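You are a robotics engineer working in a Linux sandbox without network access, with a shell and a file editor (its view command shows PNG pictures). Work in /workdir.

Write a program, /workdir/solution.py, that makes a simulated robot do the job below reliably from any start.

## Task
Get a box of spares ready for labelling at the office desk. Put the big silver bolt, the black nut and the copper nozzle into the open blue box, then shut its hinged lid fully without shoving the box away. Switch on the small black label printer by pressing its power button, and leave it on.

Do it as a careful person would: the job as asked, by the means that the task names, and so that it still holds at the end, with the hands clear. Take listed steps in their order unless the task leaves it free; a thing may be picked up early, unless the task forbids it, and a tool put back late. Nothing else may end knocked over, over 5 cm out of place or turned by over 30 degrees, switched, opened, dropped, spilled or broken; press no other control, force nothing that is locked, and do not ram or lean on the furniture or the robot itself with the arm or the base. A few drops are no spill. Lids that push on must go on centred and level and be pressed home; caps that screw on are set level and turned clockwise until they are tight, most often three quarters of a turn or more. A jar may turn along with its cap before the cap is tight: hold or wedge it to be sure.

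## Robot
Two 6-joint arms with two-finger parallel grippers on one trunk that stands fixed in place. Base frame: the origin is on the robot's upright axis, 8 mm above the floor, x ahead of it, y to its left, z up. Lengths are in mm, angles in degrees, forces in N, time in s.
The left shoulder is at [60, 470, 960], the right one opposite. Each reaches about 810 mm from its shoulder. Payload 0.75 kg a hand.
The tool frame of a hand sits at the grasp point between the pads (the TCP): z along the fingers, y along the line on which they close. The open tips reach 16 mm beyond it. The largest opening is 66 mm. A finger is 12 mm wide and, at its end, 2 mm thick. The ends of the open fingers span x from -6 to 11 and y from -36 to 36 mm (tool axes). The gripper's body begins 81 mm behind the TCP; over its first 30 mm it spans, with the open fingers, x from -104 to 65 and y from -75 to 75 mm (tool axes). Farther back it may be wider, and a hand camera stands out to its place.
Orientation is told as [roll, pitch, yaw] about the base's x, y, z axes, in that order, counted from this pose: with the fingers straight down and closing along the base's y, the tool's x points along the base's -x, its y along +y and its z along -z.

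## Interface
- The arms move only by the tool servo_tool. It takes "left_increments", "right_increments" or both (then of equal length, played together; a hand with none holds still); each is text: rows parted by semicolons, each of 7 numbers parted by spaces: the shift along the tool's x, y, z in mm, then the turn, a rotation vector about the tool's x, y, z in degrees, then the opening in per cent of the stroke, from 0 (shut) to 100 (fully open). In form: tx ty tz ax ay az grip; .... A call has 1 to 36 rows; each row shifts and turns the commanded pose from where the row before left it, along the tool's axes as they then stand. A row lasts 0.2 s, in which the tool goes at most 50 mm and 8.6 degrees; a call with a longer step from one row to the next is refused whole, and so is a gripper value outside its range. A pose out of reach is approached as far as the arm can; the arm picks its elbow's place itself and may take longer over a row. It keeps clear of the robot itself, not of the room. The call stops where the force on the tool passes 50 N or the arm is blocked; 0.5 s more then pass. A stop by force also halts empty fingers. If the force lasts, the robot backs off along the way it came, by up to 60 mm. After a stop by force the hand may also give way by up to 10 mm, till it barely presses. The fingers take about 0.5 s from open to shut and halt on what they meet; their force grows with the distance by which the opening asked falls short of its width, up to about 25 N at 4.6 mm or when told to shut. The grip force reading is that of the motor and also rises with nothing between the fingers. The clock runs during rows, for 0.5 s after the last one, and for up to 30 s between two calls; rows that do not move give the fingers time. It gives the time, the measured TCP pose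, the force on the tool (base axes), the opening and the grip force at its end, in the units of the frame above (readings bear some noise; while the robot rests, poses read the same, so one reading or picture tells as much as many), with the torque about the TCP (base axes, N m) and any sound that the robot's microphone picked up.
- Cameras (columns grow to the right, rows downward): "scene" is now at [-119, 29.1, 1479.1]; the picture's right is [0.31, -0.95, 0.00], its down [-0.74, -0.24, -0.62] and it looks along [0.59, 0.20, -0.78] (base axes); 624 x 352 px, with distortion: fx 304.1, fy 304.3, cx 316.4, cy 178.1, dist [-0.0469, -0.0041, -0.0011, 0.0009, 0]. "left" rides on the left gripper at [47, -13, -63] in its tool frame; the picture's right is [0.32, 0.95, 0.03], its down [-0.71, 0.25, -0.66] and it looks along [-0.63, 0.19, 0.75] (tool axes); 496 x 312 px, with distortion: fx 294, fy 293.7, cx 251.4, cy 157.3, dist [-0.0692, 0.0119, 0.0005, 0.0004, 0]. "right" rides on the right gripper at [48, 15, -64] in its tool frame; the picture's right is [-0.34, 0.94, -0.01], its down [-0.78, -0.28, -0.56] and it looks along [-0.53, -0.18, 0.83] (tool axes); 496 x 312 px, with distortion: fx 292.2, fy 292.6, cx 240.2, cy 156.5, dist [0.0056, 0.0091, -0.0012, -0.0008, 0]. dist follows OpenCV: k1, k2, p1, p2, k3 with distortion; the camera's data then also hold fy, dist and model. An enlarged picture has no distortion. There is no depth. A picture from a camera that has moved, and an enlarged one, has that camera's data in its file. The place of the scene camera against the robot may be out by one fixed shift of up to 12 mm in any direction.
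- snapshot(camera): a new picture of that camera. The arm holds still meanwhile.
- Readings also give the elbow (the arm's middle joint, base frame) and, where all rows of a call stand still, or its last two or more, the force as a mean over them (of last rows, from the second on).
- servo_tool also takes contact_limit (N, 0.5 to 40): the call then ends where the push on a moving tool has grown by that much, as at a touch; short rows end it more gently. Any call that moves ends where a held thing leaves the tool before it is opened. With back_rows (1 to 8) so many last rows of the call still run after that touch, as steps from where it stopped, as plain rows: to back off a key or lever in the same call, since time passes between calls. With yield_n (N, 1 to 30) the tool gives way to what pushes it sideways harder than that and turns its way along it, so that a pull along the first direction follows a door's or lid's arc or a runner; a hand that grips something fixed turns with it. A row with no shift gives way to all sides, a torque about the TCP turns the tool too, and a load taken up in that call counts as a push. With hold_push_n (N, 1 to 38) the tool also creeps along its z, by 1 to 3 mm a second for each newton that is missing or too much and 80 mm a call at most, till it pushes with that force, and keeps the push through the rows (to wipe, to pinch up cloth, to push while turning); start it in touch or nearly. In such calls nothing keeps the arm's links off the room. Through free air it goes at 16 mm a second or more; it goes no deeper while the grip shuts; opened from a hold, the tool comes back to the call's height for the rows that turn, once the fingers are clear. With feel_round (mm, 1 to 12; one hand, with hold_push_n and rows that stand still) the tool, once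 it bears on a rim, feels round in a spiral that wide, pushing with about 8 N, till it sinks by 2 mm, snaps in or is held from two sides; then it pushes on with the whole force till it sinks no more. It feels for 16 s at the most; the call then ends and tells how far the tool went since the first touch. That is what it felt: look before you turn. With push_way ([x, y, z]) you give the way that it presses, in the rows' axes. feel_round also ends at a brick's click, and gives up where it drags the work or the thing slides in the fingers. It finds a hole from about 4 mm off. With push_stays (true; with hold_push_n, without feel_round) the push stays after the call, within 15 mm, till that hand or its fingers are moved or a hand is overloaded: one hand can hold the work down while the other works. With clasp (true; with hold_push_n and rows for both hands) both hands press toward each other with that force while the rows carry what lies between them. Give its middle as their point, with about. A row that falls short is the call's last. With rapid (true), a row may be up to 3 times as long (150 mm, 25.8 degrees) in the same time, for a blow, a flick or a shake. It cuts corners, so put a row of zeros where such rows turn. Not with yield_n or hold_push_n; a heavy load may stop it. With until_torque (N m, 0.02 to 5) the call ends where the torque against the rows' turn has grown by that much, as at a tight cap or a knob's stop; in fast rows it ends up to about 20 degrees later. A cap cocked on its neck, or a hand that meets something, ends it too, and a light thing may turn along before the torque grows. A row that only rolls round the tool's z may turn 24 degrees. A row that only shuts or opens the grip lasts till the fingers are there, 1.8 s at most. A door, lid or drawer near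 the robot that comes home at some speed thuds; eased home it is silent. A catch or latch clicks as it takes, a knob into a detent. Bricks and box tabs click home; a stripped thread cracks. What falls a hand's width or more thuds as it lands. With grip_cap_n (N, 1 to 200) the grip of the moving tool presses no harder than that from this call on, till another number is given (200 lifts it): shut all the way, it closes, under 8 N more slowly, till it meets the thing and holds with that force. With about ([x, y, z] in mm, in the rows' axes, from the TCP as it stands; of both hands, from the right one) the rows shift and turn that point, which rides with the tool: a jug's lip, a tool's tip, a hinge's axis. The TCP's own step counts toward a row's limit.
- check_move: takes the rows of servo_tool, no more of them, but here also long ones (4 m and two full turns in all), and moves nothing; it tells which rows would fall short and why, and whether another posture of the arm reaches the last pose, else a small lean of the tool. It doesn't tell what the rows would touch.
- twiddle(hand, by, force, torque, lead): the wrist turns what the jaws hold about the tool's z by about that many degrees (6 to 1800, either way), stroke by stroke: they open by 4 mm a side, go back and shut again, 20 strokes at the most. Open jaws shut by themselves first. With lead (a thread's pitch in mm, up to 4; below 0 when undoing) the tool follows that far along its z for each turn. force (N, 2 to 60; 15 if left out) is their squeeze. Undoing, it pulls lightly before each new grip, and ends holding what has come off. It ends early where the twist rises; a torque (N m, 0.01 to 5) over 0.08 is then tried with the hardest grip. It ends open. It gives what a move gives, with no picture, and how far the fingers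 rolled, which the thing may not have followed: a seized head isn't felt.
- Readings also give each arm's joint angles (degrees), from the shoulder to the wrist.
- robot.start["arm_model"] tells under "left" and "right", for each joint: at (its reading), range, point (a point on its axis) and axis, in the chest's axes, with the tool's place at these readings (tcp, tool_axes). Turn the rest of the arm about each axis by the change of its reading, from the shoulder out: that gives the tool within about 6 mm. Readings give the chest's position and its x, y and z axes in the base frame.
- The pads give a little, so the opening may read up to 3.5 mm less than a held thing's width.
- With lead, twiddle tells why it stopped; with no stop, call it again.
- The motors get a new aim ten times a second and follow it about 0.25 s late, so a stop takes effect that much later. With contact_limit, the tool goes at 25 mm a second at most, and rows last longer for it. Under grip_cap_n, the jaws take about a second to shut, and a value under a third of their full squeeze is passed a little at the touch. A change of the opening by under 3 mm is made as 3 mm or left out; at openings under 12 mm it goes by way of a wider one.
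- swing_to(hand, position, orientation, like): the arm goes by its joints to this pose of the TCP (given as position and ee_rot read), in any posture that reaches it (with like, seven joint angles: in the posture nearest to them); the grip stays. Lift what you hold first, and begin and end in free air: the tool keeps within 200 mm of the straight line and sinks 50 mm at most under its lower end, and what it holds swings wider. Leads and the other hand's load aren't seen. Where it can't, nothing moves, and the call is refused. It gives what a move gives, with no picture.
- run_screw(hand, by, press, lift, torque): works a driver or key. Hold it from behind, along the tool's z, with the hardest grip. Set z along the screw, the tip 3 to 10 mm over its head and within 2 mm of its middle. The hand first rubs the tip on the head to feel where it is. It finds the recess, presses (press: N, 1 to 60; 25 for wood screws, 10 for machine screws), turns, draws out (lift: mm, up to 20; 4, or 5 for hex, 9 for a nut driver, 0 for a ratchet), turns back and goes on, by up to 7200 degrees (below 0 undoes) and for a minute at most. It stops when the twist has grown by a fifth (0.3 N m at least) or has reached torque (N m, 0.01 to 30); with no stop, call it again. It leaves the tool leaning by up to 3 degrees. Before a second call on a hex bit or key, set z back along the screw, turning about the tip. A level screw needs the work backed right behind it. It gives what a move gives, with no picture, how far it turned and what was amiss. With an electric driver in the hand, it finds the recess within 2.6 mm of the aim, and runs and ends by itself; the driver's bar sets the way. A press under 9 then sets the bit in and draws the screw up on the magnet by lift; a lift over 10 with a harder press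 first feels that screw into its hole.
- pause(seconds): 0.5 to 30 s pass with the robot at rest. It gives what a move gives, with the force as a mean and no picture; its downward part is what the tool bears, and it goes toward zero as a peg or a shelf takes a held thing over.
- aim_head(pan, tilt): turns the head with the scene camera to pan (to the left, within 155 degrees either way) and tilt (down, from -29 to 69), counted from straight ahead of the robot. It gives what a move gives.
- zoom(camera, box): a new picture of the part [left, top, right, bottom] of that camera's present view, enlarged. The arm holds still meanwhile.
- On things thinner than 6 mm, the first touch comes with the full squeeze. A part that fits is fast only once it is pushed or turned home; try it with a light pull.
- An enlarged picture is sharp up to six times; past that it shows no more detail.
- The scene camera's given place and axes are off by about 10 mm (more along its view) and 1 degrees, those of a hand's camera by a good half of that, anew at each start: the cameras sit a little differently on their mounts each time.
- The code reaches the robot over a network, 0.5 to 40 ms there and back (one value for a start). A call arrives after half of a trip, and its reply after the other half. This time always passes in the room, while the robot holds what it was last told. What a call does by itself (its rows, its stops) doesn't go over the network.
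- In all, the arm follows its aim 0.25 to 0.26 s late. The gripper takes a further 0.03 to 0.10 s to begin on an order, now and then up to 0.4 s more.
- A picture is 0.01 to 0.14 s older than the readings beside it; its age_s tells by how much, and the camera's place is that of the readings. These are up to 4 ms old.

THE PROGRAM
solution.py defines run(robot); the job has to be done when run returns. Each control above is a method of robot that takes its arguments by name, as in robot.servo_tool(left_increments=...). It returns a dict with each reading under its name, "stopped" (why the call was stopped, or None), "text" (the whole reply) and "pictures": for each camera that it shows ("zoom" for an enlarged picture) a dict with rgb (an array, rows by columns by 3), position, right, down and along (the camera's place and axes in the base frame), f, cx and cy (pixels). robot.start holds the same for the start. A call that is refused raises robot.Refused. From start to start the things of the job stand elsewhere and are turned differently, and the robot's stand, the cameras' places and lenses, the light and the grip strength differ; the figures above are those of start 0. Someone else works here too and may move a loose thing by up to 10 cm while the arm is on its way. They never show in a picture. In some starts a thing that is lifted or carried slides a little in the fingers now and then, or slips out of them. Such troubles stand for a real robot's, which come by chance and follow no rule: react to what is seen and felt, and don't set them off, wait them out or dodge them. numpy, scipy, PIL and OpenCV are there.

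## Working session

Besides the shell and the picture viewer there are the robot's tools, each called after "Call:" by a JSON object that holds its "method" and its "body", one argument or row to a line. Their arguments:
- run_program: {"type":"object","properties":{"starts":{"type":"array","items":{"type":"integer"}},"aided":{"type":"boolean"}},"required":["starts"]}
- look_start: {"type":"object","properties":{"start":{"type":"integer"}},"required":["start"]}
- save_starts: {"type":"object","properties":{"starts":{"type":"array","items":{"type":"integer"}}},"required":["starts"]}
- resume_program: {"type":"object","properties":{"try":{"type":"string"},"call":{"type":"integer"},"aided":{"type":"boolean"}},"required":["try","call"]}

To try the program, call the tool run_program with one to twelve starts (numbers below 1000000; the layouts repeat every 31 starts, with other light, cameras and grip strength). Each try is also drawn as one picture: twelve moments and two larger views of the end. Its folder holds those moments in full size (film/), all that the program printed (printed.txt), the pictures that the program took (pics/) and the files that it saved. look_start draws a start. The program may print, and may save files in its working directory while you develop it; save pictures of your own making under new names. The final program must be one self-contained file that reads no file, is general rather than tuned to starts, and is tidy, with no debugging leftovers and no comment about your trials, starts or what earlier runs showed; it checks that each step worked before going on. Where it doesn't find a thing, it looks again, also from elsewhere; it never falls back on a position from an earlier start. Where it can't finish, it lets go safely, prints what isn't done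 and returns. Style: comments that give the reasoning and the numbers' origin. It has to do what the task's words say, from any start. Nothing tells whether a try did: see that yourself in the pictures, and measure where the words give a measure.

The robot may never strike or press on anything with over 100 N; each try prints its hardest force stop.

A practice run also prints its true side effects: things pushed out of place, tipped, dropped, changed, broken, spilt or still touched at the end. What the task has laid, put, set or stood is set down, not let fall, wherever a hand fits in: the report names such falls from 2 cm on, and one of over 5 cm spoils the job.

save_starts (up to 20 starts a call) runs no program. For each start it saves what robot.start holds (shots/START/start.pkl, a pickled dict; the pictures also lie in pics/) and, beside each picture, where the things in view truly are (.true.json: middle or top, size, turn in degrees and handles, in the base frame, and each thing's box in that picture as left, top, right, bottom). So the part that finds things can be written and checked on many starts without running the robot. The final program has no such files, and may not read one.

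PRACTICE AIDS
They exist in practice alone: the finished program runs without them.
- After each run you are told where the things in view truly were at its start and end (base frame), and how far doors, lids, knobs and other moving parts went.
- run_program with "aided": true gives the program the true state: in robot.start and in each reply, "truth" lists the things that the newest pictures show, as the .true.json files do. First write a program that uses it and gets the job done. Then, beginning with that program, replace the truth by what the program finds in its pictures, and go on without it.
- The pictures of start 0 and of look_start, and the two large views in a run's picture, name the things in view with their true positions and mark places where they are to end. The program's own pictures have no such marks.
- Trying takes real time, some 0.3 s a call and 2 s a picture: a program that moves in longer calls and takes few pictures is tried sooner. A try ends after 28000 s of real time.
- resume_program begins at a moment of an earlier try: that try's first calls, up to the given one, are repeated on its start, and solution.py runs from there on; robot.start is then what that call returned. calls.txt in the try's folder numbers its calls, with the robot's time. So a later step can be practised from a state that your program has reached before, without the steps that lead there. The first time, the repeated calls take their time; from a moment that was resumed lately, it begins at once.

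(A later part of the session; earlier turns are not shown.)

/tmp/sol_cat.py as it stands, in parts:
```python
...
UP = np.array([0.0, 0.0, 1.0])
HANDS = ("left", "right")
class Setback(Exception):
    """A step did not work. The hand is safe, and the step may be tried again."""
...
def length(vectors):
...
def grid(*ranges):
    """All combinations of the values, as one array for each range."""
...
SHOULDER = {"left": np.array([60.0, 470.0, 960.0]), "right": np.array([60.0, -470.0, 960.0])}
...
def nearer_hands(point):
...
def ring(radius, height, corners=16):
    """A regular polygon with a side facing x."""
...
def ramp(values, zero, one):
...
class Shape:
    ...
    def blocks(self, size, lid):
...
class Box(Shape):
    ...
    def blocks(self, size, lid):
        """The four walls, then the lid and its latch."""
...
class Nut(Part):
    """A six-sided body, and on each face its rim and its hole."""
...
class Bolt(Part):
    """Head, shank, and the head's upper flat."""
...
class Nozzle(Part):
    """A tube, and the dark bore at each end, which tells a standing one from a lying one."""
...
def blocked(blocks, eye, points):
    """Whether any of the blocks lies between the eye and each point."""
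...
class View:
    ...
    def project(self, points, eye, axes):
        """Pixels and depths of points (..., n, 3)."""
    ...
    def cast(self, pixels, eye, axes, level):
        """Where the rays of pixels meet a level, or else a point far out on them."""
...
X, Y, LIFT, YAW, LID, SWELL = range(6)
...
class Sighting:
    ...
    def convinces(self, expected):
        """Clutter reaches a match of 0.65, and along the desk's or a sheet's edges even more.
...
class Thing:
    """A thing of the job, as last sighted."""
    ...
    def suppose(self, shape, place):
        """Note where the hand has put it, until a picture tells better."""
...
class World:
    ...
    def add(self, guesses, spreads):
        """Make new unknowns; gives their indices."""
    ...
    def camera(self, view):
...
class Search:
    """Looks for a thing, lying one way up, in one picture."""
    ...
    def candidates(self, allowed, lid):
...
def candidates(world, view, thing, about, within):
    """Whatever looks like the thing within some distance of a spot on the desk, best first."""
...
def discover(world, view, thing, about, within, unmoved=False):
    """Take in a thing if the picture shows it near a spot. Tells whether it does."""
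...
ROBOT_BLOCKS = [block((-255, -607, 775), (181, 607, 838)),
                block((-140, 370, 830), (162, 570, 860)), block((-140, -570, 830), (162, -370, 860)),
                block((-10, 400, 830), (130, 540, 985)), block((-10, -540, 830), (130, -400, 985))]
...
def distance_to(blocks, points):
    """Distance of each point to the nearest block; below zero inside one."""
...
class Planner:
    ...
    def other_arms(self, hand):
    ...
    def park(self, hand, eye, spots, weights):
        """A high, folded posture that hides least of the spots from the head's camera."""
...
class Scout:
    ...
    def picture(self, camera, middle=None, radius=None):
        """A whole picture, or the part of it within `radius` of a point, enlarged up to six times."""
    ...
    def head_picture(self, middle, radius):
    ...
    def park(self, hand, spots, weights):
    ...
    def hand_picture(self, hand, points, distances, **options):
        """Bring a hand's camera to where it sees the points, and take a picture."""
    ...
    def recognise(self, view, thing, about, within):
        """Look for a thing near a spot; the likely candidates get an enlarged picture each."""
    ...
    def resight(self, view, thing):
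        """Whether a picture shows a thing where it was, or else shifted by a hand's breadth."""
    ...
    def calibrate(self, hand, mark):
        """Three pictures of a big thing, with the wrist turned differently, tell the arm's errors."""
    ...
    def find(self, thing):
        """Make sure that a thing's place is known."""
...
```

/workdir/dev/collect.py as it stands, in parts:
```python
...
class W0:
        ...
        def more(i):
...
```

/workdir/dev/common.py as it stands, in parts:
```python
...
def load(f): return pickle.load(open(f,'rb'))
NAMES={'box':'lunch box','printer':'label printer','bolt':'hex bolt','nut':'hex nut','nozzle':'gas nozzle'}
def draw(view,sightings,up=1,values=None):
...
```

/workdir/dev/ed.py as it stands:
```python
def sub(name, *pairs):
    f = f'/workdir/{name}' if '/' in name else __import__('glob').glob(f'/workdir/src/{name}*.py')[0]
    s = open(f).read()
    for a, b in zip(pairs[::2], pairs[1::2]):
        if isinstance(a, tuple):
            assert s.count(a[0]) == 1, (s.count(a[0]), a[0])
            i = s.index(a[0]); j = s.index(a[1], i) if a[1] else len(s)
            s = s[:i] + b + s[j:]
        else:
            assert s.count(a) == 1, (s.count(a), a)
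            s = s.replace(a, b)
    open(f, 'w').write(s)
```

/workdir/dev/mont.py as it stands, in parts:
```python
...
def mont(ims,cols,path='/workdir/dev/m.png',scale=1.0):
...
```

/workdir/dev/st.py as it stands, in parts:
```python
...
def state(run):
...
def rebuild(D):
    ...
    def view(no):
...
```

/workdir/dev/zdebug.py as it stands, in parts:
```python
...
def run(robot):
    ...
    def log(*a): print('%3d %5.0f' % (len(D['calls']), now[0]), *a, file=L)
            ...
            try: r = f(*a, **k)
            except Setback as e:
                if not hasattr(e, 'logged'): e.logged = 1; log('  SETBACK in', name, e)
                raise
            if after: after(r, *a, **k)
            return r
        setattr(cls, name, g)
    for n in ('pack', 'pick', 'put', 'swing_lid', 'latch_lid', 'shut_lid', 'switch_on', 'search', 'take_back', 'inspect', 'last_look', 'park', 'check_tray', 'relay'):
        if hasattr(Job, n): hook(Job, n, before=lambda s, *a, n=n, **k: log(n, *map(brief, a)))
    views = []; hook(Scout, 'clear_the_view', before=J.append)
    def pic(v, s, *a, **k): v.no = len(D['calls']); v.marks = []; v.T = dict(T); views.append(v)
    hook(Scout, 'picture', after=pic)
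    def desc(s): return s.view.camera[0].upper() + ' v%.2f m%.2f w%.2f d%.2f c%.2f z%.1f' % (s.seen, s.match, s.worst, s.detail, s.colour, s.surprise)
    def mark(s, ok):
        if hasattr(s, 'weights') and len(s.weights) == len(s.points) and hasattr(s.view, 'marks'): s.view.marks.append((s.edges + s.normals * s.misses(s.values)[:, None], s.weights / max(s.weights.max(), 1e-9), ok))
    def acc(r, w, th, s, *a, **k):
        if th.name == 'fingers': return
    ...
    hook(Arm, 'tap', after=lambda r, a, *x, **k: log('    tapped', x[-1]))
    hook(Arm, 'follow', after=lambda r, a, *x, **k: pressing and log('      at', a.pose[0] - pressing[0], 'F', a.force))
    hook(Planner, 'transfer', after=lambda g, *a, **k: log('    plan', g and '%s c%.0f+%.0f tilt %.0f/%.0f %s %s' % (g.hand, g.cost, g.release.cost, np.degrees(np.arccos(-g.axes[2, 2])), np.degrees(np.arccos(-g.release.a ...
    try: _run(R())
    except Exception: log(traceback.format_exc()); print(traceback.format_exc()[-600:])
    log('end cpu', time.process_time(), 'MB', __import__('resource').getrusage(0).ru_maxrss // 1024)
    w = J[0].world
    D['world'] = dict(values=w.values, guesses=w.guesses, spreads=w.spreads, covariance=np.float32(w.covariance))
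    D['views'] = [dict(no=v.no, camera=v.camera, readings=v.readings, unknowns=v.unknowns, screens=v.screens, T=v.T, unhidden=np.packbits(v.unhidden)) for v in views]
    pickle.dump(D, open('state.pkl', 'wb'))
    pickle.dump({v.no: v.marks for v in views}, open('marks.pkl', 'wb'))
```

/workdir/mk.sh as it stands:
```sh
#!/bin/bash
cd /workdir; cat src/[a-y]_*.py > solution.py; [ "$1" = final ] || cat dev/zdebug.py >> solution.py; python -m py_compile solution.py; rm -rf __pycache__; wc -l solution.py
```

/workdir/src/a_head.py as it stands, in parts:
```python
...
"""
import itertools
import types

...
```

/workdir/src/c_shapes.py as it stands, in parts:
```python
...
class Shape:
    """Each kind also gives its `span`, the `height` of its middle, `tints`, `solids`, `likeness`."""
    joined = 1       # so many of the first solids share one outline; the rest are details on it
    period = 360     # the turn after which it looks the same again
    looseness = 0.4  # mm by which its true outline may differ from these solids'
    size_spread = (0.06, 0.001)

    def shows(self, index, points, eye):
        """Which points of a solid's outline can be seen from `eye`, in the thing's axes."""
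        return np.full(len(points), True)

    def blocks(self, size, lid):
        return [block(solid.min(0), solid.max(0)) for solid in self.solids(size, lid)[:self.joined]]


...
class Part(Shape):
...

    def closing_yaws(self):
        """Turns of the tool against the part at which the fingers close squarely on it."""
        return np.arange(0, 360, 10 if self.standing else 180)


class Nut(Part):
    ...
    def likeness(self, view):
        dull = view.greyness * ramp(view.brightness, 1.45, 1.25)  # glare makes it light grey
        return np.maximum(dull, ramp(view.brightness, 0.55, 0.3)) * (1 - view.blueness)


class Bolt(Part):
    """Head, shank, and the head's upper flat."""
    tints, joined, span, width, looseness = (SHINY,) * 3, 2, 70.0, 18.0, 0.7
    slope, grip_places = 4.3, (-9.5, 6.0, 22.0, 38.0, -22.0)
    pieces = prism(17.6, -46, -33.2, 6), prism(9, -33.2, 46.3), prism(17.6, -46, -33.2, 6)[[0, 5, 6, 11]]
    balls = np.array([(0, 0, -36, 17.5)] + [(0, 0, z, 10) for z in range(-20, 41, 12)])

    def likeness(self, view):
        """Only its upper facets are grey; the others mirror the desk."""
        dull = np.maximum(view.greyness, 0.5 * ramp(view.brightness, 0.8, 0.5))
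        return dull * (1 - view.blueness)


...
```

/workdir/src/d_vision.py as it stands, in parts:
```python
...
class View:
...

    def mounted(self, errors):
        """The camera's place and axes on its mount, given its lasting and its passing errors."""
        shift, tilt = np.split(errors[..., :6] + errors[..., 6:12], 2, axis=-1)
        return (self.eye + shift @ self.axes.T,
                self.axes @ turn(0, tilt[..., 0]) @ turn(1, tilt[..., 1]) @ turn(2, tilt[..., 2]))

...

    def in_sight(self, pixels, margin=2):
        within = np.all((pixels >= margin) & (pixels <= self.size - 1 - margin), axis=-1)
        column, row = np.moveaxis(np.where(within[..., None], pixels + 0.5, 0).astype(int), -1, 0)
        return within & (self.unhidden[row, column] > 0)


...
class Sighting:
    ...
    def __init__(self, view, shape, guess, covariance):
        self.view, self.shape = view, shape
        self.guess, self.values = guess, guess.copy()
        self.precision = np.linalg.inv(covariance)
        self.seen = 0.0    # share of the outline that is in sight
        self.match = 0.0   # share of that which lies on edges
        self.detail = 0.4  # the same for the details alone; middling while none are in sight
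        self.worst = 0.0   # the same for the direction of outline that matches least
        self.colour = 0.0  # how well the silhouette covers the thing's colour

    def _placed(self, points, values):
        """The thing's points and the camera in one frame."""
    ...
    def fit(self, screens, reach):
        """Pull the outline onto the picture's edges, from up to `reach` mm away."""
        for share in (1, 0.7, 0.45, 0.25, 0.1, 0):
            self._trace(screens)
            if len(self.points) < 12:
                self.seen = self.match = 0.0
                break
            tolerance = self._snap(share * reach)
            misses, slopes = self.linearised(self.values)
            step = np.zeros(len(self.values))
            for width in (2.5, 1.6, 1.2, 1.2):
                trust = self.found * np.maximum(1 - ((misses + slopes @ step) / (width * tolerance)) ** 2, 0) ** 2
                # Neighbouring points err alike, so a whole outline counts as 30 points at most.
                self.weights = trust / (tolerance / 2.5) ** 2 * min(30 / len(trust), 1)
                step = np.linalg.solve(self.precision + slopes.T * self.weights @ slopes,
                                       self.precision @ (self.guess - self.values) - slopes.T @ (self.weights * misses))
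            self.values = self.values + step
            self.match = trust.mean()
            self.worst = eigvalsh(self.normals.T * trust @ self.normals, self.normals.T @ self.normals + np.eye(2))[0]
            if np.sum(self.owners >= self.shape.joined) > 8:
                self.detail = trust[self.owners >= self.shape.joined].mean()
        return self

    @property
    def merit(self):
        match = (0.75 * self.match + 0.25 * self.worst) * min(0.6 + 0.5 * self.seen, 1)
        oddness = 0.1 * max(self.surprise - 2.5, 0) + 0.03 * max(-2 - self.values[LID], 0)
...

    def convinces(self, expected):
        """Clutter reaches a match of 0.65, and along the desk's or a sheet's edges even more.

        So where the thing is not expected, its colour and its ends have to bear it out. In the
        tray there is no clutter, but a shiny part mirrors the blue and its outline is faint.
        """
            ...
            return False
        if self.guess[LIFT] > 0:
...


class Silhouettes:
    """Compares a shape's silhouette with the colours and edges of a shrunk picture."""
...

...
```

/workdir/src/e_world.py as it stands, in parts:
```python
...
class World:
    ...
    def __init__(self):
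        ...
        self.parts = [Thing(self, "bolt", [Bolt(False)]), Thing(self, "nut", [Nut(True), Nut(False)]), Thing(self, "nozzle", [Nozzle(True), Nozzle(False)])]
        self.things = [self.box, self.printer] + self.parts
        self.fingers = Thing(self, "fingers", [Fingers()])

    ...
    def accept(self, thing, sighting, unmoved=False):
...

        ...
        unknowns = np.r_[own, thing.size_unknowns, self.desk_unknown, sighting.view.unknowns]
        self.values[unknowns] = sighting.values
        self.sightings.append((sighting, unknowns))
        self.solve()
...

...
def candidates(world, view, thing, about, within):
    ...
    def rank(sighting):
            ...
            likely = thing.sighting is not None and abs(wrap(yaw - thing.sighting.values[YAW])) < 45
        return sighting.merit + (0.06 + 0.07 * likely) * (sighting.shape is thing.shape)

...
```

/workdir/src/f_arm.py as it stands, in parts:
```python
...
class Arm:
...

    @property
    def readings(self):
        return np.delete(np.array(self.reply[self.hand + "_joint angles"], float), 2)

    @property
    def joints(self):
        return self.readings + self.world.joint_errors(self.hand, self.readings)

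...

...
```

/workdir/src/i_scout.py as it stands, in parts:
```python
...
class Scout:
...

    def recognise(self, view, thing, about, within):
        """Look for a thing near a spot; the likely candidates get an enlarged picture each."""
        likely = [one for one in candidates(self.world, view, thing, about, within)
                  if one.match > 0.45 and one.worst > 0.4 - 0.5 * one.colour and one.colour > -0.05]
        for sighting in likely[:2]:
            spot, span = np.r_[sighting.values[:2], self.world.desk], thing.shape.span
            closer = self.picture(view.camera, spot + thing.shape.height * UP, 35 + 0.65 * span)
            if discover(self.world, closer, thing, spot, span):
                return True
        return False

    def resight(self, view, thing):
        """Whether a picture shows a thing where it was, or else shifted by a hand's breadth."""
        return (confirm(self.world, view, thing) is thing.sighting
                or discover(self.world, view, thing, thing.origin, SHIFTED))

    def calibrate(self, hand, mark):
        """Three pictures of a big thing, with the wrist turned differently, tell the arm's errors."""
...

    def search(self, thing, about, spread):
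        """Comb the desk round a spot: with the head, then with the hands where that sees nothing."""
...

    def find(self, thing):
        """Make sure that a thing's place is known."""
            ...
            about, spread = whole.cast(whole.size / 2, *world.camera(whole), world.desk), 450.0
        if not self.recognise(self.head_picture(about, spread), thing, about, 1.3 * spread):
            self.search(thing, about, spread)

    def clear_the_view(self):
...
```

```bash
cd /workdir/dev && python - <<'E'
from ed import sub
sub('d_',
'''        self.colour = 0.0  # how well the silhouette covers the thing's colour
''','''        self.colour = 0.0  # how well the silhouette covers the thing's colour
        self.ground = 0.0  # share of the outline that has bare desk or tray beside it
''',
'''                self.detail = trust[self.owners >= self.shape.joined].mean()
        return self
''','''                self.detail = trust[self.owners >= self.shape.joined].mean()
        else:
            beside = (self.edges + (2 + 7 * self.scale[:, None]) * self.normals)[self.owners < self.shape.joined]
            self.ground = self.view.sampled(self.view.bareness, beside).sum() / max(len(beside), 1)
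        return self
''',
'''    def in_sight(self, pixels, margin=2):
        within = np.all((pixels >= margin) & (pixels <= self.size - 1 - margin), axis=-1)
        column, row = np.moveaxis(np.where(within[..., None], pixels + 0.5, 0).astype(int), -1, 0)
        return within & (self.unhidden[row, column] > 0)
''','''    def sampled(self, layer, pixels):
        nearest = np.clip(np.nan_to_num(pixels) + 0.5, 0, self.size - 1).astype(int)
        return layer[nearest[..., 1], nearest[..., 0]]

    def in_sight(self, pixels, margin=2):
        within = np.all((pixels >= margin) & (pixels <= self.size - 1 - margin), axis=-1)
        return within & (self.sampled(self.unhidden, pixels) > 0)
''')
E
cat > t_false.py <<'E'
import os; os.environ['OMP_NUM_THREADS']=os.environ['OPENBLAS_NUM_THREADS']='1'
from st import *
from multiprocessing import Pool
cv2.setNumThreads(1)
def job(run):
    D=state(run); out=[]
    if 'world' not in D: return out
    try: w,view=rebuild(D)
    except Exception as e: return out
    for d in D['views'][3::2]:
        try: v=view(d['no'])
        except Exception as e: continue
        if 'lunch box' not in v.T or v.T.get('lunch box lid',{}).get('now',105)<100: continue
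        for th in (w.box,w.printer):
            t=v.T.get(NAMES[th.name])
            if t and not th.found: th.suppose(th.shape,[*t['centre'][:2],0,t['yaw'],105*(th is w.box)])
        about=v.cast(v.size/2,*w.camera(v),w.desk)
        for th in w.parts:
            t=v.T.get(NAMES[th.name])
            if not t: continue
            c=np.array(t['centre'])
            for shape in th.shapes:
              S=Search(w,v,th,shape,about)
              for near in (True,False):
                f=S.candidates((lambda s:length((s-c)[...,:2])<60) if near else (lambda s:(length((s-c)[...,:2])>90)&(length((s-about)[...,:2])<450)),0.)
                f.sort(key=lambda s:-s.merit)
                for s in f[:1 if near else 2]:
                    out.append((run,d['no'],v.camera[0],th.name,shape.standing,length(s.values[:2]-c[:2]),t['foot_top_z'][0]-w.desk,s.guess[LIFT],s.seen,s.match,s.worst,s.detail,s.colour,s.ground,s.surprise,np.mean(s.scale) if len(s.scale) else 0,s.convinces(False)))
    return out
if __name__=='__main__':
    runs=[f.split('/')[-2] for f in sorted(glob.glob('/workdir/runs/02*/state.pkl'))]
    with Pool(2) as p: R=sum(p.map(job,runs,1),[])
    pickle.dump(R,open('/tmp/false.pkl','wb')); print(len(R))
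E
time timeout 570 python t_false.py
```

```text
real	9m30.006s
user	0m0.266s
sys	0m0.028s
```

```bash
cd /workdir/dev && pkill -f t_false.py; python - <<'E'
s=open('t_false.py').read()
s=s.replace("""    with Pool(2) as p: R=sum(p.map(job,runs,1),[])
    pickle.dump(R,open('/tmp/false.pkl','wb')); print(len(R))""","""    R=[]
    with Pool(2) as p:
        for r in p.imap_unordered(job,runs[::-1]): R+=r; pickle.dump(R,open('/tmp/false.pkl','wb')); print(len(R),flush=True)""")
open('t_false.py','w').write(s)
E
nohup python t_false.py > /tmp/false.log 2>&1 &
sleep 240; cat /tmp/false.log | tail -5; free -m | head -2
```

```text
206
453
667
896
               total        used        free      shared  buff/cache   available
Mem:            3983         547        3239          13         420        3436
```

```bash
cd /workdir/dev && python - <<'E'
from ed import sub
sub('a_','import itertools\n','import copy\nimport itertools\n')
sub('d_','''    def mounted(self, errors):''','''    def without_pixels(self):
        """A copy that is light enough to keep: the layers of one picture take 10 MB."""
        twin = copy.copy(self)
        twin.rgb = twin.grain = twin.unhidden = twin.brightness = twin.bareness = None
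        twin.blueness = twin.greyness = twin.redness = twin.greenness = None
        return twin

    def mounted(self, errors):''')
sub('e_','''        self.values[unknowns] = sighting.values
''','''        self.values[unknowns], sighting.view = sighting.values, sighting.view.without_pixels()
''')
sub('i_',
('    def recognise(self','    def resight('),'''    def recognise(self, view, thing, about, within):
        """Look for a thing near a spot; the likely candidates get an enlarged picture each.

        Gives the spots of those that are too much hidden to tell.
        """
        likely = [one for one in candidates(self.world, view, thing, about, within) if one.promises]
        hunches = []
        for sighting in likely[:2]:
            spot, span = np.r_[sighting.values[:2], self.world.desk], thing.shape.span
            closer = self.picture(view.camera, spot + thing.shape.height * UP, 35 + 0.65 * span)
            if discover(self.world, closer, thing, spot, span):
                break
            if sighting.seen < 0.9:
                hunches.append(spot)
        return hunches

''',
('    def search(self','    def find('),'''    def search_picture(self, thing, spots, by_hand):
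        """A picture of some spots on the desk, or None if no hand gets there."""
        world, middle = self.world, spots.mean(0)
        if not by_hand:
            return self.head_picture(middle, 100 + thing.shape.span)
        hand = nearer_hands(middle)[0]
        marks = [mark for mark in (world.box, world.printer) if mark.found]
        self.calibrate(hand, min(marks, key=lambda mark: length(mark.origin - SHOULDER[hand])))
        try:
            return self.hand_picture(hand, spots, (330, 420, 500), floor=150)
        except Setback:
            return None

    def search(self, thing, about, spread):
        """Comb the desk round a spot, always where the thing is likeliest to lie unseen.

        The head looks first, twice over with the arms folded another way; then the hands do.
        """
        world = self.world
        x, y = grid(range(-520, 521, 40), range(-520, 521, 40))
        spots = np.c_[about[0] + x, about[1] + y, np.full(len(x), world.desk + 20)]
        chances = np.exp(-(x * x + y * y) / spread ** 2) + 0.02 * (np.hypot(x, y) < 520)
        chances *= np.min([length(spots - SHOULDER[hand]) for hand in HANDS], axis=0) < 950
        chances *= distance_to(ROBOT_BLOCKS, spots + 40 * UP) > 0
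        bonus = 3.0 * (chances > 0)  # each spot gets it once, for a hunch
        neighbours = length(spots[:, None] - spots) < 150
        fringes = spots + ring(0.6 * min(thing.shape.span, 80), 0, 6)[:, None]
        for by_hand in (False, False, True)[:2 + world.box.found]:
            shown = np.full(len(spots), True)
            if not by_hand:
                eye = self.whole["scene"].eye
                shown &= ~blocked(ROBOT_BLOCKS + world.blocks(), eye, spots)
                for hand in HANDS:
                    self.park(hand, spots, chances * shown)
                shown &= ~blocked(self.planner.other_arms("scene"), eye, spots)
            for _ in range(10 if by_hand else 6):
                patch = shown & neighbours[np.argmax(neighbours @ (chances * shown))]
                if chances @ patch < 0.04 * chances.sum():
                    break
                patch &= chances > 0.2 * chances[patch].max()
                view = self.search_picture(thing, spots[patch], by_hand)
                chances[patch] *= 0.6 if view else 0.05
                if view is None:
                    continue
                hunches = self.recognise(view, thing, spots[patch].mean(0) - 20 * UP, 400)
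                if thing.found:
                    return
                eye, axes = world.camera(view)
                seen = view.in_sight(view.project(fringes, eye, axes)[0])
                chances[(seen & ~blocked(view.screens + world.blocks(), eye, fringes)).all(0)] *= 0.05
                for near in (length(spots - hunch) < 70 for hunch in hunches):
                    chances[near] += bonus[near]
                    bonus[near] = 0.0
        raise Setback(f"the {thing.name} is not to be seen")

''',
'''        if not self.recognise(self.head_picture(about, spread), thing, about, 1.3 * spread):
            self.search''','''        self.recognise(self.head_picture(about, spread), thing, about, 1.3 * spread)
        if not thing.found:
            self.search''')
sub('d_','''    def convinces(self, expected):''','''    @property
    def promises(self):
        """Whether it is worth a closer look."""
        return self.match > 0.45 and self.worst > 0.4 - 0.5 * self.colour and self.colour > -0.05

    def convinces(self, expected):''')
sub('dev/zdebug.py',
"v.no = len(D['calls']); v.marks = []; v.T = dict(T); views.append(v)",
"v.no = len(D['calls']); v.marks = []; views.append(dict(no=v.no, camera=v.camera, readings=v.readings, unknowns=v.unknowns, screens=v.screens, T=dict(T), unhidden=np.packbits(v.unhidden), marks=v.marks))",
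("    D['views'] = [dict(no",None),
"""    pickle.dump({v['no']: v.pop('marks') for v in views}, open('marks.pkl', 'wb'))
    D['views'] = views
    pickle.dump(D, open('state.pkl', 'wb'))
""",
"c%.2f z%.1f' % (s.seen, s.match, s.worst, s.detail, s.colour, s.surprise)","c%.2f g%.2f z%.1f' % (s.seen, s.match, s.worst, s.detail, s.colour, s.ground, s.surprise)",
"log(n, *map(brief, a)))","log(n, *map(brief, a), 'MB', __import__('resource').getrusage(0).ru_maxrss // 1024))")
E
sleep 500; tail -1 /tmp/false.log; wc -l /tmp/false.log
```

```text
3307
15 /tmp/false.log
```

```bash
sleep 570; wc -l /tmp/false.log
```

```text
26 /tmp/false.log
```

```bash
sleep 300; cd /workdir/dev; wc -l /tmp/false.log; cat > t_false2.py <<'E'
import pickle,numpy as np
R=pickle.load(open('/tmp/false.pkl','rb'))
fm=lambda r:'%s:%d %s %s up%d d%.0f z%.0f L%.0f v%.2f m%.2f w%.2f d%.2f c%.2f g%.2f z%.1f sc%.1f'%r[:16]
for n in ('bolt','nut','nozzle'):
    T=[r for r in R if r[3]==n and r[5]<10 and abs(r[6])<8 and r[16] and not r[7]]
    print(n,'true',len(T)); 
    for i,k in zip(range(8,14),'vmwdcg'): print('  ',k,np.percentile([r[i] for r in T],[0,2,5,10,50]).round(2))
    F=[r for r in R if r[3]==n and r[5]>25 and r[16]]
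    print(' false',len(F),'of',sum(r[3]==n and r[5]>25 for r in R))
    for r in F[:28]: print('   ',fm(r))
E
python t_false2.py
```

```text
32 /tmp/false.log
bolt true 180
   v [0.41 0.44 0.51 0.58 1.  ]
   m [0.72 0.73 0.74 0.75 0.86]
   w [0.61 0.61 0.62 0.64 0.79]
   d [0.4 0.4 0.4 0.4 0.4]
   c [-0.06  0.06  0.14  0.22  0.47]
   g [0.11 0.24 0.68 0.78 1.  ]
 false 34 of 1186
    026_start25:9 s bolt up0 d171 z-1 L0 v1.00 m0.77 w0.63 d0.40 c0.01 g1.00 z0.2 sc0.3
    026_start25:116 l bolt up0 d71 z3 L4 v0.84 m0.65 w0.59 d0.40 c-0.05 g0.95 z0.7 sc1.0
    026_start21:114 l bolt up0 d211 z2 L0 v0.74 m0.78 w0.68 d0.40 c0.27 g0.61 z4.1 sc0.6
    026_start18:10 s bolt up0 d368 z-1 L0 v1.00 m0.84 w0.62 d0.40 c0.33 g0.54 z1.1 sc0.4
    026_start16:58 s bolt up0 d59 z58 L4 v0.35 m0.86 w0.69 d0.40 c0.23 g1.00 z2.3 sc1.0
    026_start16:97 s bolt up0 d245 z1 L0 v0.59 m0.95 w0.65 d0.40 c0.32 g0.61 z2.2 sc1.0
    026_start16:97 s bolt up0 d245 z1 L0 v0.59 m0.95 w0.63 d0.40 c0.32 g0.61 z2.2 sc1.0
    026_start16:111 l bolt up0 d170 z1 L0 v0.81 m0.75 w0.70 d0.40 c0.13 g0.14 z2.5 sc0.6
    026_start16:151 s bolt up0 d245 z1 L0 v0.58 m0.94 w0.62 d0.40 c0.32 g0.62 z2.2 sc1.0
    023_start9:14 s bolt up0 d491 z-2 L0 v1.00 m0.76 w0.60 d0.40 c0.30 g0.41 z1.9 sc0.4
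    023_start9:16 s bolt up0 d491 z-2 L0 v1.00 m0.75 w0.61 d0.40 c0.30 g0.38 z2.0 sc0.4
    023_start8:26 l bolt up0 d387 z-3 L0 v0.59 m0.97 w0.78 d0.40 c0.25 g0.59 z0.4 sc0.7
    023_start8:151 l bolt up0 d310 z1 L0 v0.56 m0.99 w0.79 d0.40 c0.11 g0.48 z2.6 sc0.6
    023_start12:34 r bolt up0 d348 z0 L0 v0.47 m0.90 w0.77 d0.40 c-0.19 g0.14 z0.5 sc0.6
    023_start11:11 s bolt up0 d367 z-1 L0 v1.00 m0.73 w0.63 d0.40 c0.18 g0.60 z2.2 sc0.4
    023_start11:46 l bolt up0 d172 z-1 L0 v0.70 m0.76 w0.72 d0.40 c0.05 g0.92 z1.1 sc1.4
    023_start11:124 l bolt up0 d79 z3 L4 v0.71 m0.66 w0.58 d0.69 c0.07 g1.00 z1.1 sc1.6
    023_start11:124 l bolt up0 d79 z3 L4 v0.71 m0.67 w0.60 d0.64 c0.07 g1.00 z1.0 sc1.6
    022_start24:61 l bolt up0 d351 z-4 L0 v1.00 m0.74 w0.64 d0.40 c-0.04 g0.68 z0.7 sc0.4
    022_start24:176 s bolt up0 d94 z0 L4 v0.60 m0.81 w0.63 d0.40 c0.07 g0.86 z2.0 sc1.0
    022_start24:176 s bolt up0 d94 z0 L4 v0.60 m0.81 w0.63 d0.40 c0.07 g0.86 z2.0 sc1.0
    022_start14:50 s bolt up0 d302 z52 L0 v0.76 m0.93 w0.63 d0.40 c0.38 g0.60 z2.4 sc1.0
    022_start14:50 s bolt up0 d302 z52 L0 v0.76 m0.93 w0.63 d0.40 c0.38 g0.60 z2.4 sc1.0
    022_start12:84 r bolt up0 d209 z4 L0 v0.62 m0.94 w0.79 d0.40 c0.30 g0.43 z2.6 sc0.7
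    022_start11:10 s bolt up0 d367 z-0 L0 v1.00 m0.72 w0.62 d0.40 c0.19 g0.59 z2.2 sc0.4
    022_start11:39 l bolt up0 d172 z-0 L0 v0.67 m0.75 w0.70 d0.40 c0.05 g0.94 z1.2 sc1.4
    022_start11:48 s bolt up0 d61 z47 L4 v0.36 m0.89 w0.61 d0.40 c-0.07 g1.00 z0.2 sc1.0
    022_start10:47 s bolt up0 d343 z52 L0 v0.53 m0.94 w0.80 d0.40 c0.28 g0.58 z1.9 sc0.9
nut true 316
   v [0.37 0.45 0.56 0.75 1.  ]
   m [0.65 0.66 0.67 0.7  0.92]
   w [0.43 0.48 0.51 0.54 0.85]
   d [0.39 0.4  0.4  0.4  0.87]
   c [0.17 0.24 0.36 0.48 0.77]
   g [0.47 0.75 0.84 0.96 1.  ]
 false 277 of 2493
    026_start25:21 l nut up0 d85 z-1 L0 v1.00 m0.72 w0.40 d0.40 c0.56 g0.58 z0.8 sc0.5
    026_start25:90 l nut up0 d170 z3 L0 v0.88 m0.66 w0.46 d0.40 c0.36 g0.83 z2.1 sc1.5
    026_start22:18 s nut up0 d404 z-2 L0 v1.00 m0.67 w0.40 d0.40 c0.27 g0.56 z0.4 sc0.5
    026_start22:18 s nut up0 d404 z-2 L0 v1.00 m0.67 w0.40 d0.40 c0.27 g0.56 z0.2 sc0.5
    026_start22:85 l nut up0 d258 z-2 L0 v0.47 m0.81 w0.71 d0.40 c0.15 g1.00 z1.4 sc1.0
    026_start22:85 l nut up0 d258 z-2 L0 v0.47 m0.81 w0.71 d0.40 c0.15 g1.00 z1.4 sc1.0
    026_start22:111 l nut up0 d78 z2 L4 v1.00 m0.64 w0.47 d0.40 c0.13 g0.88 z0.5 sc0.7
    026_start21:9 s nut up0 d290 z-2 L0 v1.00 m0.67 w0.41 d0.40 c0.36 g0.85 z1.0 sc0.4
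    026_start21:9 s nut up0 d290 z-2 L0 v1.00 m0.67 w0.40 d0.40 c0.37 g0.85 z1.4 sc0.4
    026_start21:17 s nut up0 d289 z-2 L0 v1.00 m0.67 w0.56 d0.40 c0.66 g0.93 z1.4 sc0.5
    026_start20:14 s nut up0 d230 z0 L0 v1.00 m0.74 w0.43 d0.40 c0.43 g1.00 z2.6 sc0.6
    026_start20:14 s nut up0 d230 z0 L0 v1.00 m0.74 w0.43 d0.40 c0.43 g1.00 z2.5 sc0.6
    026_start20:16 s nut up0 d230 z0 L0 v1.00 m0.70 w0.42 d0.40 c0.42 g1.00 z2.1 sc0.6
    026_start20:16 s nut up0 d230 z0 L0 v1.00 m0.70 w0.42 d0.40 c0.42 g1.00 z2.0 sc0.6
    026_start20:18 s nut up0 d230 z0 L0 v1.00 m0.70 w0.43 d0.40 c0.42 g1.00 z2.1 sc0.6
    026_start20:18 s nut up0 d230 z0 L0 v1.00 m0.69 w0.43 d0.40 c0.42 g1.00 z2.1 sc0.6
    026_start20:36 l nut up0 d229 z0 L0 v0.60 m0.80 w0.59 d0.40 c0.48 g1.00 z0.8 sc0.6
    026_start20:36 l nut up0 d229 z0 L0 v0.60 m0.80 w0.59 d0.40 c0.48 g1.00 z0.8 sc0.6
    026_start20:44 l nut up0 d107 z0 L0 v0.86 m0.66 w0.53 d0.40 c0.49 g0.83 z0.5 sc2.3
    026_start20:44 l nut up0 d107 z0 L0 v0.86 m0.66 w0.53 d0.40 c0.49 g0.83 z0.5 sc2.3
    026_start20:97 l nut up0 d52 z4 L4 v1.00 m0.60 w0.52 d0.40 c0.49 g0.87 z0.3 sc1.2
    026_start19:148 l nut up0 d93 z0 L4 v1.00 m0.74 w0.67 d0.40 c0.45 g1.00 z0.4 sc0.7
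    026_start19:148 l nut up0 d94 z0 L4 v1.00 m0.74 w0.64 d0.40 c0.46 g1.00 z0.7 sc0.7
    026_start18:72 l nut up0 d299 z-1 L0 v0.75 m0.88 w0.50 d0.40 c0.41 g1.00 z1.3 sc0.7
    026_start18:137 s nut up0 d100 z4 L4 v1.00 m0.67 w0.51 d0.40 c0.33 g0.82 z0.6 sc1.9
    026_start18:137 s nut up0 d100 z4 L4 v1.00 m0.66 w0.51 d0.40 c0.33 g0.82 z0.4 sc1.9
    026_start17:8 s nut up0 d85 z-1 L0 v1.00 m0.75 w0.62 d0.40 c0.31 g0.79 z0.8 sc0.4
    026_start17:8 s nut up0 d85 z-1 L0 v1.00 m0.75 w0.62 d0.40 c0.31 g0.79 z0.8 sc0.4
nozzle true 328
   v [0.35 0.4  0.54 0.69 1.  ]
   m [0.66 0.71 0.76 0.8  0.9 ]
   w [0.51 0.56 0.59 0.64 0.78]
   d [0.4 0.4 0.4 0.4 0.4]
   c [0.17 0.26 0.43 0.5  0.8 ]
   g [0.1  0.63 0.77 0.88 1.  ]
 false 40 of 2006
    026_start25:9 s nozzle up0 d28 z-1 L0 v1.00 m0.73 w0.44 d0.40 c0.83 g1.00 z0.4 sc0.3
    026_start25:9 s nozzle up0 d28 z-1 L0 v1.00 m0.73 w0.44 d0.40 c0.83 g1.00 z0.4 sc0.3
    026_start25:11 s nozzle up0 d27 z-1 L0 v1.00 m0.82 w0.62 d0.40 c0.84 g1.00 z0.3 sc0.5
    026_start25:11 s nozzle up0 d27 z-1 L0 v1.00 m0.82 w0.62 d0.40 c0.84 g1.00 z0.3 sc0.5
    026_start25:11 s nozzle up0 d27 z-1 L0 v1.00 m0.82 w0.62 d0.40 c0.84 g1.00 z0.3 sc0.5
    026_start25:13 s nozzle up0 d27 z-1 L0 v1.00 m0.85 w0.65 d0.40 c0.86 g1.00 z0.4 sc0.5
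    026_start25:13 s nozzle up0 d27 z-1 L0 v1.00 m0.85 w0.65 d0.40 c0.86 g1.00 z0.4 sc0.5
    026_start25:13 s nozzle up0 d27 z-1 L0 v1.00 m0.85 w0.65 d0.40 c0.86 g1.00 z0.4 sc0.5
    026_start25:15 s nozzle up0 d27 z-1 L0 v1.00 m0.79 w0.52 d0.40 c0.84 g1.00 z0.2 sc0.5
    026_start25:15 s nozzle up0 d27 z-1 L0 v1.00 m0.79 w0.52 d0.40 c0.84 g1.00 z0.2 sc0.5
    026_start25:17 s nozzle up0 d27 z-1 L0 v1.00 m0.82 w0.49 d0.40 c0.85 g1.00 z0.2 sc0.5
    026_start25:17 s nozzle up0 d27 z-1 L0 v1.00 m0.82 w0.49 d0.40 c0.85 g1.00 z0.2 sc0.5
    026_start25:17 s nozzle up0 d27 z-1 L0 v1.00 m0.82 w0.49 d0.40 c0.85 g1.00 z0.1 sc0.5
    026_start25:45 s nozzle up0 d27 z-1 L0 v1.00 m0.69 w0.48 d0.40 c0.82 g0.99 z0.7 sc0.9
    026_start25:45 s nozzle up0 d27 z-1 L0 v1.00 m0.69 w0.48 d0.40 c0.82 g0.99 z0.7 sc0.9
    026_start25:45 s nozzle up0 d27 z-1 L0 v1.00 m0.68 w0.48 d0.40 c0.82 g0.99 z0.8 sc0.9
    026_start19:9 s nozzle up0 d29 z-4 L0 v1.00 m0.72 w0.48 d0.40 c0.82 g1.00 z0.1 sc0.4
    026_start19:11 s nozzle up0 d31 z-4 L0 v1.00 m0.76 w0.45 d0.40 c0.90 g1.00 z0.9 sc0.5
    026_start19:13 s nozzle up0 d31 z-4 L0 v1.00 m0.78 w0.45 d0.40 c0.89 g1.00 z0.6 sc0.5
    026_start19:15 s nozzle up0 d31 z-4 L0 v1.00 m0.78 w0.44 d0.40 c0.89 g1.00 z0.5 sc0.5
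    026_start19:17 s nozzle up0 d31 z-4 L0 v1.00 m0.78 w0.45 d0.40 c0.89 g1.00 z0.6 sc0.5
    026_start18:185 l nozzle up0 d27 z4 L4 v0.60 m0.76 w0.52 d0.40 c-0.02 g0.88 z1.5 sc0.8
    026_start17:16 s nozzle up0 d33 z-1 L0 v1.00 m0.75 w0.46 d0.40 c0.89 g1.00 z0.8 sc0.6
    023_start8:9 s nozzle up0 d27 z-3 L0 v1.00 m0.75 w0.43 d0.40 c0.88 g1.00 z0.3 sc0.5
    023_start11:11 s nozzle up0 d25 z-1 L0 v1.00 m0.78 w0.59 d0.40 c0.80 g1.00 z0.4 sc0.4
    023_start11:13 s nozzle up0 d28 z-1 L0 v1.00 m0.73 w0.49 d0.40 c0.86 g1.00 z0.3 sc0.6
    023_start11:15 s nozzle up0 d28 z-1 L0 v1.00 m0.75 w0.44 d0.40 c0.87 g1.00 z0.5 sc0.6
    023_start11:17 s nozzle up0 d26 z-1 L0 v1.00 m0.78 w0.54 d0.40 c0.80 g1.00 z0.4 sc0.6
```

```bash
cd /workdir/dev; cat > t_false3.py <<'E'
from st import *
R=pickle.load(open('/tmp/false.pkl','rb'))
name=sys.argv[1]; minsc=float(sys.argv[2])
F=[r for r in R if r[3]==name and r[5]>40 and r[16] and not r[7] and r[15]>minsc]
print(len(F), sum(r[4] for r in F))
seen=set(); ims=[]
for r in F:
    key=(r[0].split('start')[1],round(r[5]/25),r[4])
    if key in seen: continue
    seen.add(key)
    D=state(r[0]); w,view=rebuild(D); v=view(r[1])
    for th in (w.box,w.printer):
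        t=v.T.get(NAMES[th.name])
        if t: th.suppose(th.shape,[*t['centre'][:2],0,t['yaw'],105*(th is w.box)])
    th=[p for p in w.parts if p.name==name][0]; c=np.array(v.T[NAMES[name]]['centre']); about=v.cast(v.size/2,*w.camera(v),w.desk)
    shape=[s for s in th.shapes if s.standing==r[4]][0]
    f=Search(w,v,th,shape,about).candidates(lambda s:(length((s-c)[...,:2])>90)&(length((s-about)[...,:2])<450),0.)
    f=[s for s in f if s.convinces(False)]
    if not f: continue
    s=min(f,key=lambda s:abs(length(s.values[:2]-c[:2])-r[5]))
    im=draw(v,[s]); m=s.edges.mean(0); h=int(max(1.3*shape.span*s.scale.mean(),30))
    im=cv2.resize(cv2.getRectSubPix(im,(2*h,2*h),tuple(m)),(190,190))
    cv2.putText(im,'%s:%d u%d v%.1f m%.2f'%(key[0],r[1],r[4],s.seen,s.match),(2,12),0,.42,(255,255,0),1)
    cv2.putText(im,'w%.2f d%.2f c%.2f g%.2f'%(s.worst,s.detail,s.colour,s.ground),(2,184),0,.42,(0,255,255),1)
    ims.append(im)
    if len(ims)==40: break
mont(ims,8,scale=1)
E
python t_false3.py nut 0.85
```

```text
45 0
```

View /workdir/dev/m.png

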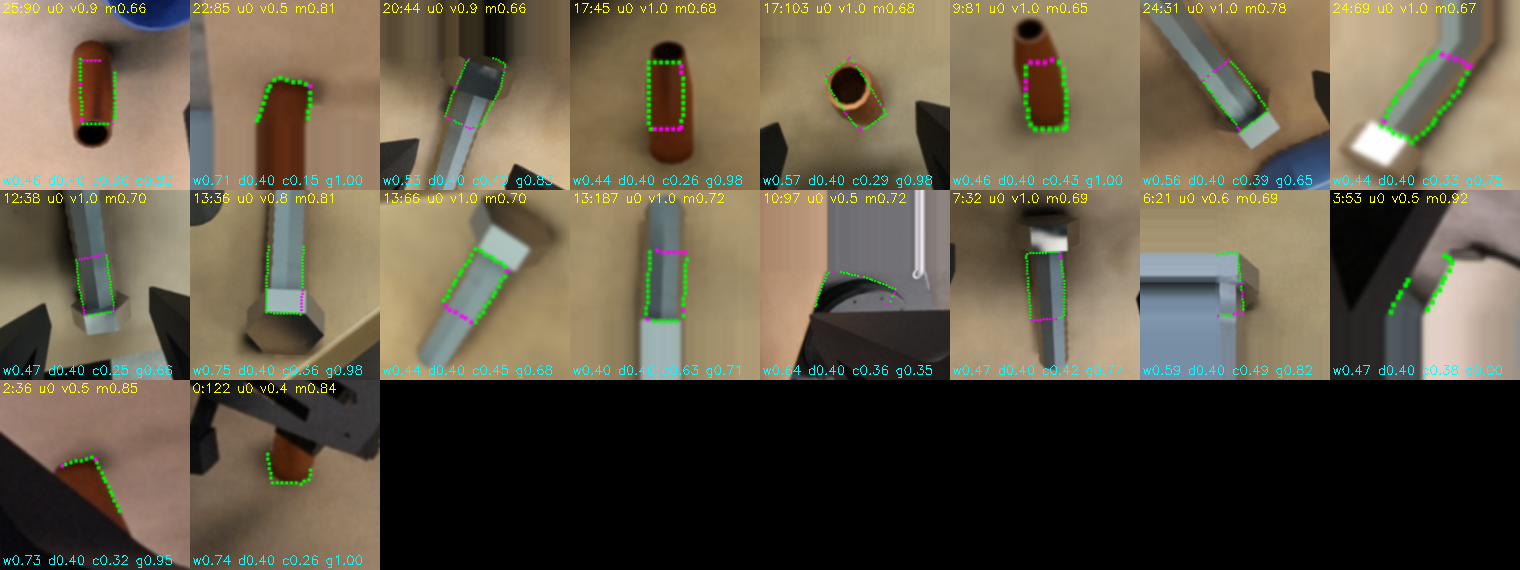

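```bash
cd /workdir/dev; python t_false3.py bolt 0.0; python - <<'E'
import pickle,numpy as np
R=pickle.load(open('/tmp/false.pkl','rb'))
fm=lambda r:'%s:%d %s %s up%d d%.0f z%.0f L%.0f v%.2f m%.2f w%.2f d%.2f c%.2f g%.2f z%.1f sc%.1f'%r[:16]
for r in R:
    if r[3]=='bolt' and r[5]<10 and abs(r[6])<8 and r[16] and not r[7] and (r[13]<.7 or r[12]<.12): print(fm(r))
print('nozzle'); 
for r in R:
    if r[3]=='nozzle' and r[5]>45 and r[16]: print(fm(r))
print('nut up'); 
for r in R:
    if r[3]=='nut' and r[4] and r[5]>25 and r[16]: print(fm(r))
E
```

```text
27 0
026_start25:29 l bolt up0 d6 z-1 L0 v0.84 m0.79 w0.64 d0.40 c0.31 g0.32 z1.9 sc0.7
026_start21:21 l bolt up0 d9 z-2 L0 v0.45 m0.96 w0.68 d0.40 c-0.06 g0.26 z1.0 sc0.6
026_start21:28 l bolt up0 d8 z-2 L0 v0.76 m0.82 w0.61 d0.40 c0.05 g0.38 z1.1 sc0.7
026_start21:36 l bolt up0 d4 z-2 L0 v1.00 m0.89 w0.86 d0.97 c0.41 g0.68 z0.3 sc2.2
026_start21:36 l bolt up0 d4 z-2 L0 v1.00 m0.89 w0.86 d0.97 c0.41 g0.68 z0.3 sc2.2
026_start15:48 l bolt up0 d2 z-2 L0 v0.95 m0.83 w0.76 d0.98 c0.15 g0.22 z1.5 sc0.9
026_start15:52 l bolt up0 d2 z-2 L0 v1.00 m0.92 w0.89 d0.99 c0.07 g1.00 z0.8 sc2.0
023_start8:15 s bolt up0 d8 z-3 L0 v1.00 m0.93 w0.90 d0.99 c0.07 g1.00 z0.8 sc1.7
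023_start8:17 s bolt up0 d9 z-3 L0 v0.50 m0.93 w0.87 d0.98 c-0.01 g1.00 z0.2 sc1.7
023_start8:19 s bolt up0 d8 z-3 L0 v1.00 m0.92 w0.90 d0.99 c0.06 g1.00 z0.7 sc1.7
023_start13:31 l bolt up0 d6 z-4 L0 v0.51 m0.83 w0.70 d0.40 c0.08 g0.97 z0.4 sc0.8
023_start13:38 l bolt up0 d6 z-4 L0 v0.70 m0.87 w0.84 d0.85 c0.17 g0.60 z0.4 sc2.2
021_start2:23 l bolt up0 d3 z-0 L0 v1.00 m0.83 w0.63 d0.40 c0.07 g0.11 z1.8 sc0.7
021_start2:30 l bolt up0 d7 z-0 L0 v0.83 m0.84 w0.68 d0.40 c0.19 g0.14 z1.6 sc0.6
021_start2:36 l bolt up0 d4 z-0 L0 v0.72 m0.91 w0.87 d0.97 c-0.01 g0.17 z0.9 sc2.0
nozzle
nut up
021_start6:67 l nut up1 d454 z60 L0 v0.72 m0.67 w0.44 d0.40 c0.23 g0.00 z0.3 sc0.5
021_start6:67 l nut up1 d454 z60 L0 v0.72 m0.67 w0.44 d0.40 c0.23 g0.00 z0.3 sc0.5
```

View /workdir/dev/m.png

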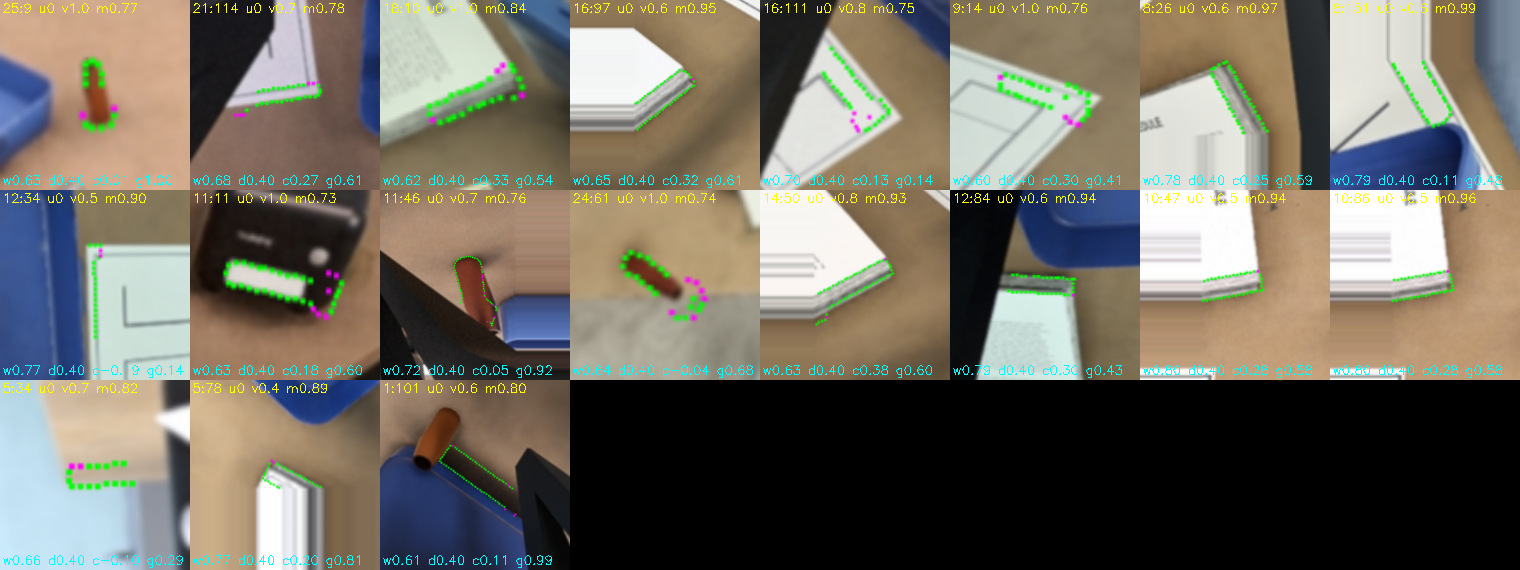

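```bash
cd /workdir/dev && python - <<'E'
from ed import sub
sub('d_',('    def convinces(self, expected):','class Silhouettes'),'''    def convinces(self, expected):
        """Clutter reaches a match of 0.65, and along the desk's or a sheet's edges even more.

        So where the thing is not expected, its colour and its ends have to bear it out. In the
        tray there is no clutter, but a shiny part mirrors the blue and its outline is faint.
        """
        match = self.match - 0.6 * max(0.65 - self.seen, 0)  # the less is seen, the better it must fit
        if self.seen < 0.35 or self.surprise > 5 or self.values[LID] < -5 or self.colour < -0.1:
            return False
        if self.guess[LIFT] > 0:
            return match > (0.5 if expected else 0.6) and self.worst > 0.45
        if expected:
            return match > 0.62
        if match < self.shape.sure_match or self.detail < 0.35:
            return False
        if isinstance(self.shape, Bolt):  # the side of a pile of paper looks much like its shank
            return (self.worst > 0.6 and self.ground > 0.75 and self.seen > 0.5
                    or self.worst > 0.72 and self.detail > 0.8)
        return self.worst > 0.4 and self.colour > 0.25 * self.seen


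''')
sub('c_','''    size_spread = (0.06, 0.001)
''','''    sure_match = 0.65  # share of its outline that clutter matches at most
    size_spread = (0.06, 0.001)
''',
'''    def closing_yaws(self):
        return 90 + np.arange''','''    @property
    def sure_match(self):
        """On its edge it is a plain oblong, like a piece of many things."""
        return 0.68 if self.standing else 0.82

    def closing_yaws(self):
        return 90 + np.arange''',
'''ramp(view.brightness, 0.55, 0.3)) * (1 - view.blueness)''','''ramp(view.brightness, 0.55, 0.3) * (1 - view.redness)) * (1 - view.blueness)''',
'''    slope, grip_places = 4.3, (-9.5, 6.0, 22.0, 38.0, -22.0)''','''    slope, sure_match, grip_places = 4.3, 0.72, (-9.5, 6.0, 22.0, 38.0, -22.0)''',
'''0.5 * ramp(view.brightness, 0.8, 0.5))''','''0.5 * ramp(view.brightness, 0.8, 0.5) * (1 - view.redness))''')
sub('e_','return sighting.merit + (0.06','return sighting.merit + 0.1 * sighting.ground + (0.06',
"self.things = [self.box, self.printer] + self.parts","self.things = [self.box, self.printer] + self.parts[::-1]  # the plainest to see first")
sub('i_','if sighting.seen < 0.9:','if sighting.seen < 0.9 and sighting.ground > 0.7:')
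E
grep -n "redness" ../src/*.py | cut -c1-170
```

```text
../src/c_shapes.py:174:        return np.maximum(dull, ramp(view.brightness, 0.55, 0.3) * (1 - view.redness)) * (1 - view.blueness)
../src/c_shapes.py:186:        dull = np.maximum(view.greyness, 0.5 * ramp(view.brightness, 0.8, 0.5) * (1 - view.redness))
../src/c_shapes.py:198:        return view.redness
../src/d_vision.py:69:        self.redness = np.maximum(ramp(rust - desk_rust, 0.1, 0.22), purple)
../src/d_vision.py:78:        twin.blueness = twin.greyness = twin.redness = twin.greenness = None
```

```bash
cd /workdir/dev && python - <<'E'
from ed import sub
sub('e_',('        self.parts = [Thing(self, "bolt"','        self.fingers = Thing'),'''        bolt = Thing(self, "bolt", [Bolt(standing=False)])
        nut = Thing(self, "nut", [Nut(standing=True), Nut(standing=False)])
        nozzle = Thing(self, "nozzle", [Nozzle(standing=True), Nozzle(standing=False)])
        self.parts = [bolt, nut, nozzle]
        # The plainest come first: what has been found can't be mistaken for something else.
        self.things = [self.box, self.printer, nozzle, bolt, nut]
''')
E
cd .. && bash mk.sh
```

```text
2283 solution.py
```

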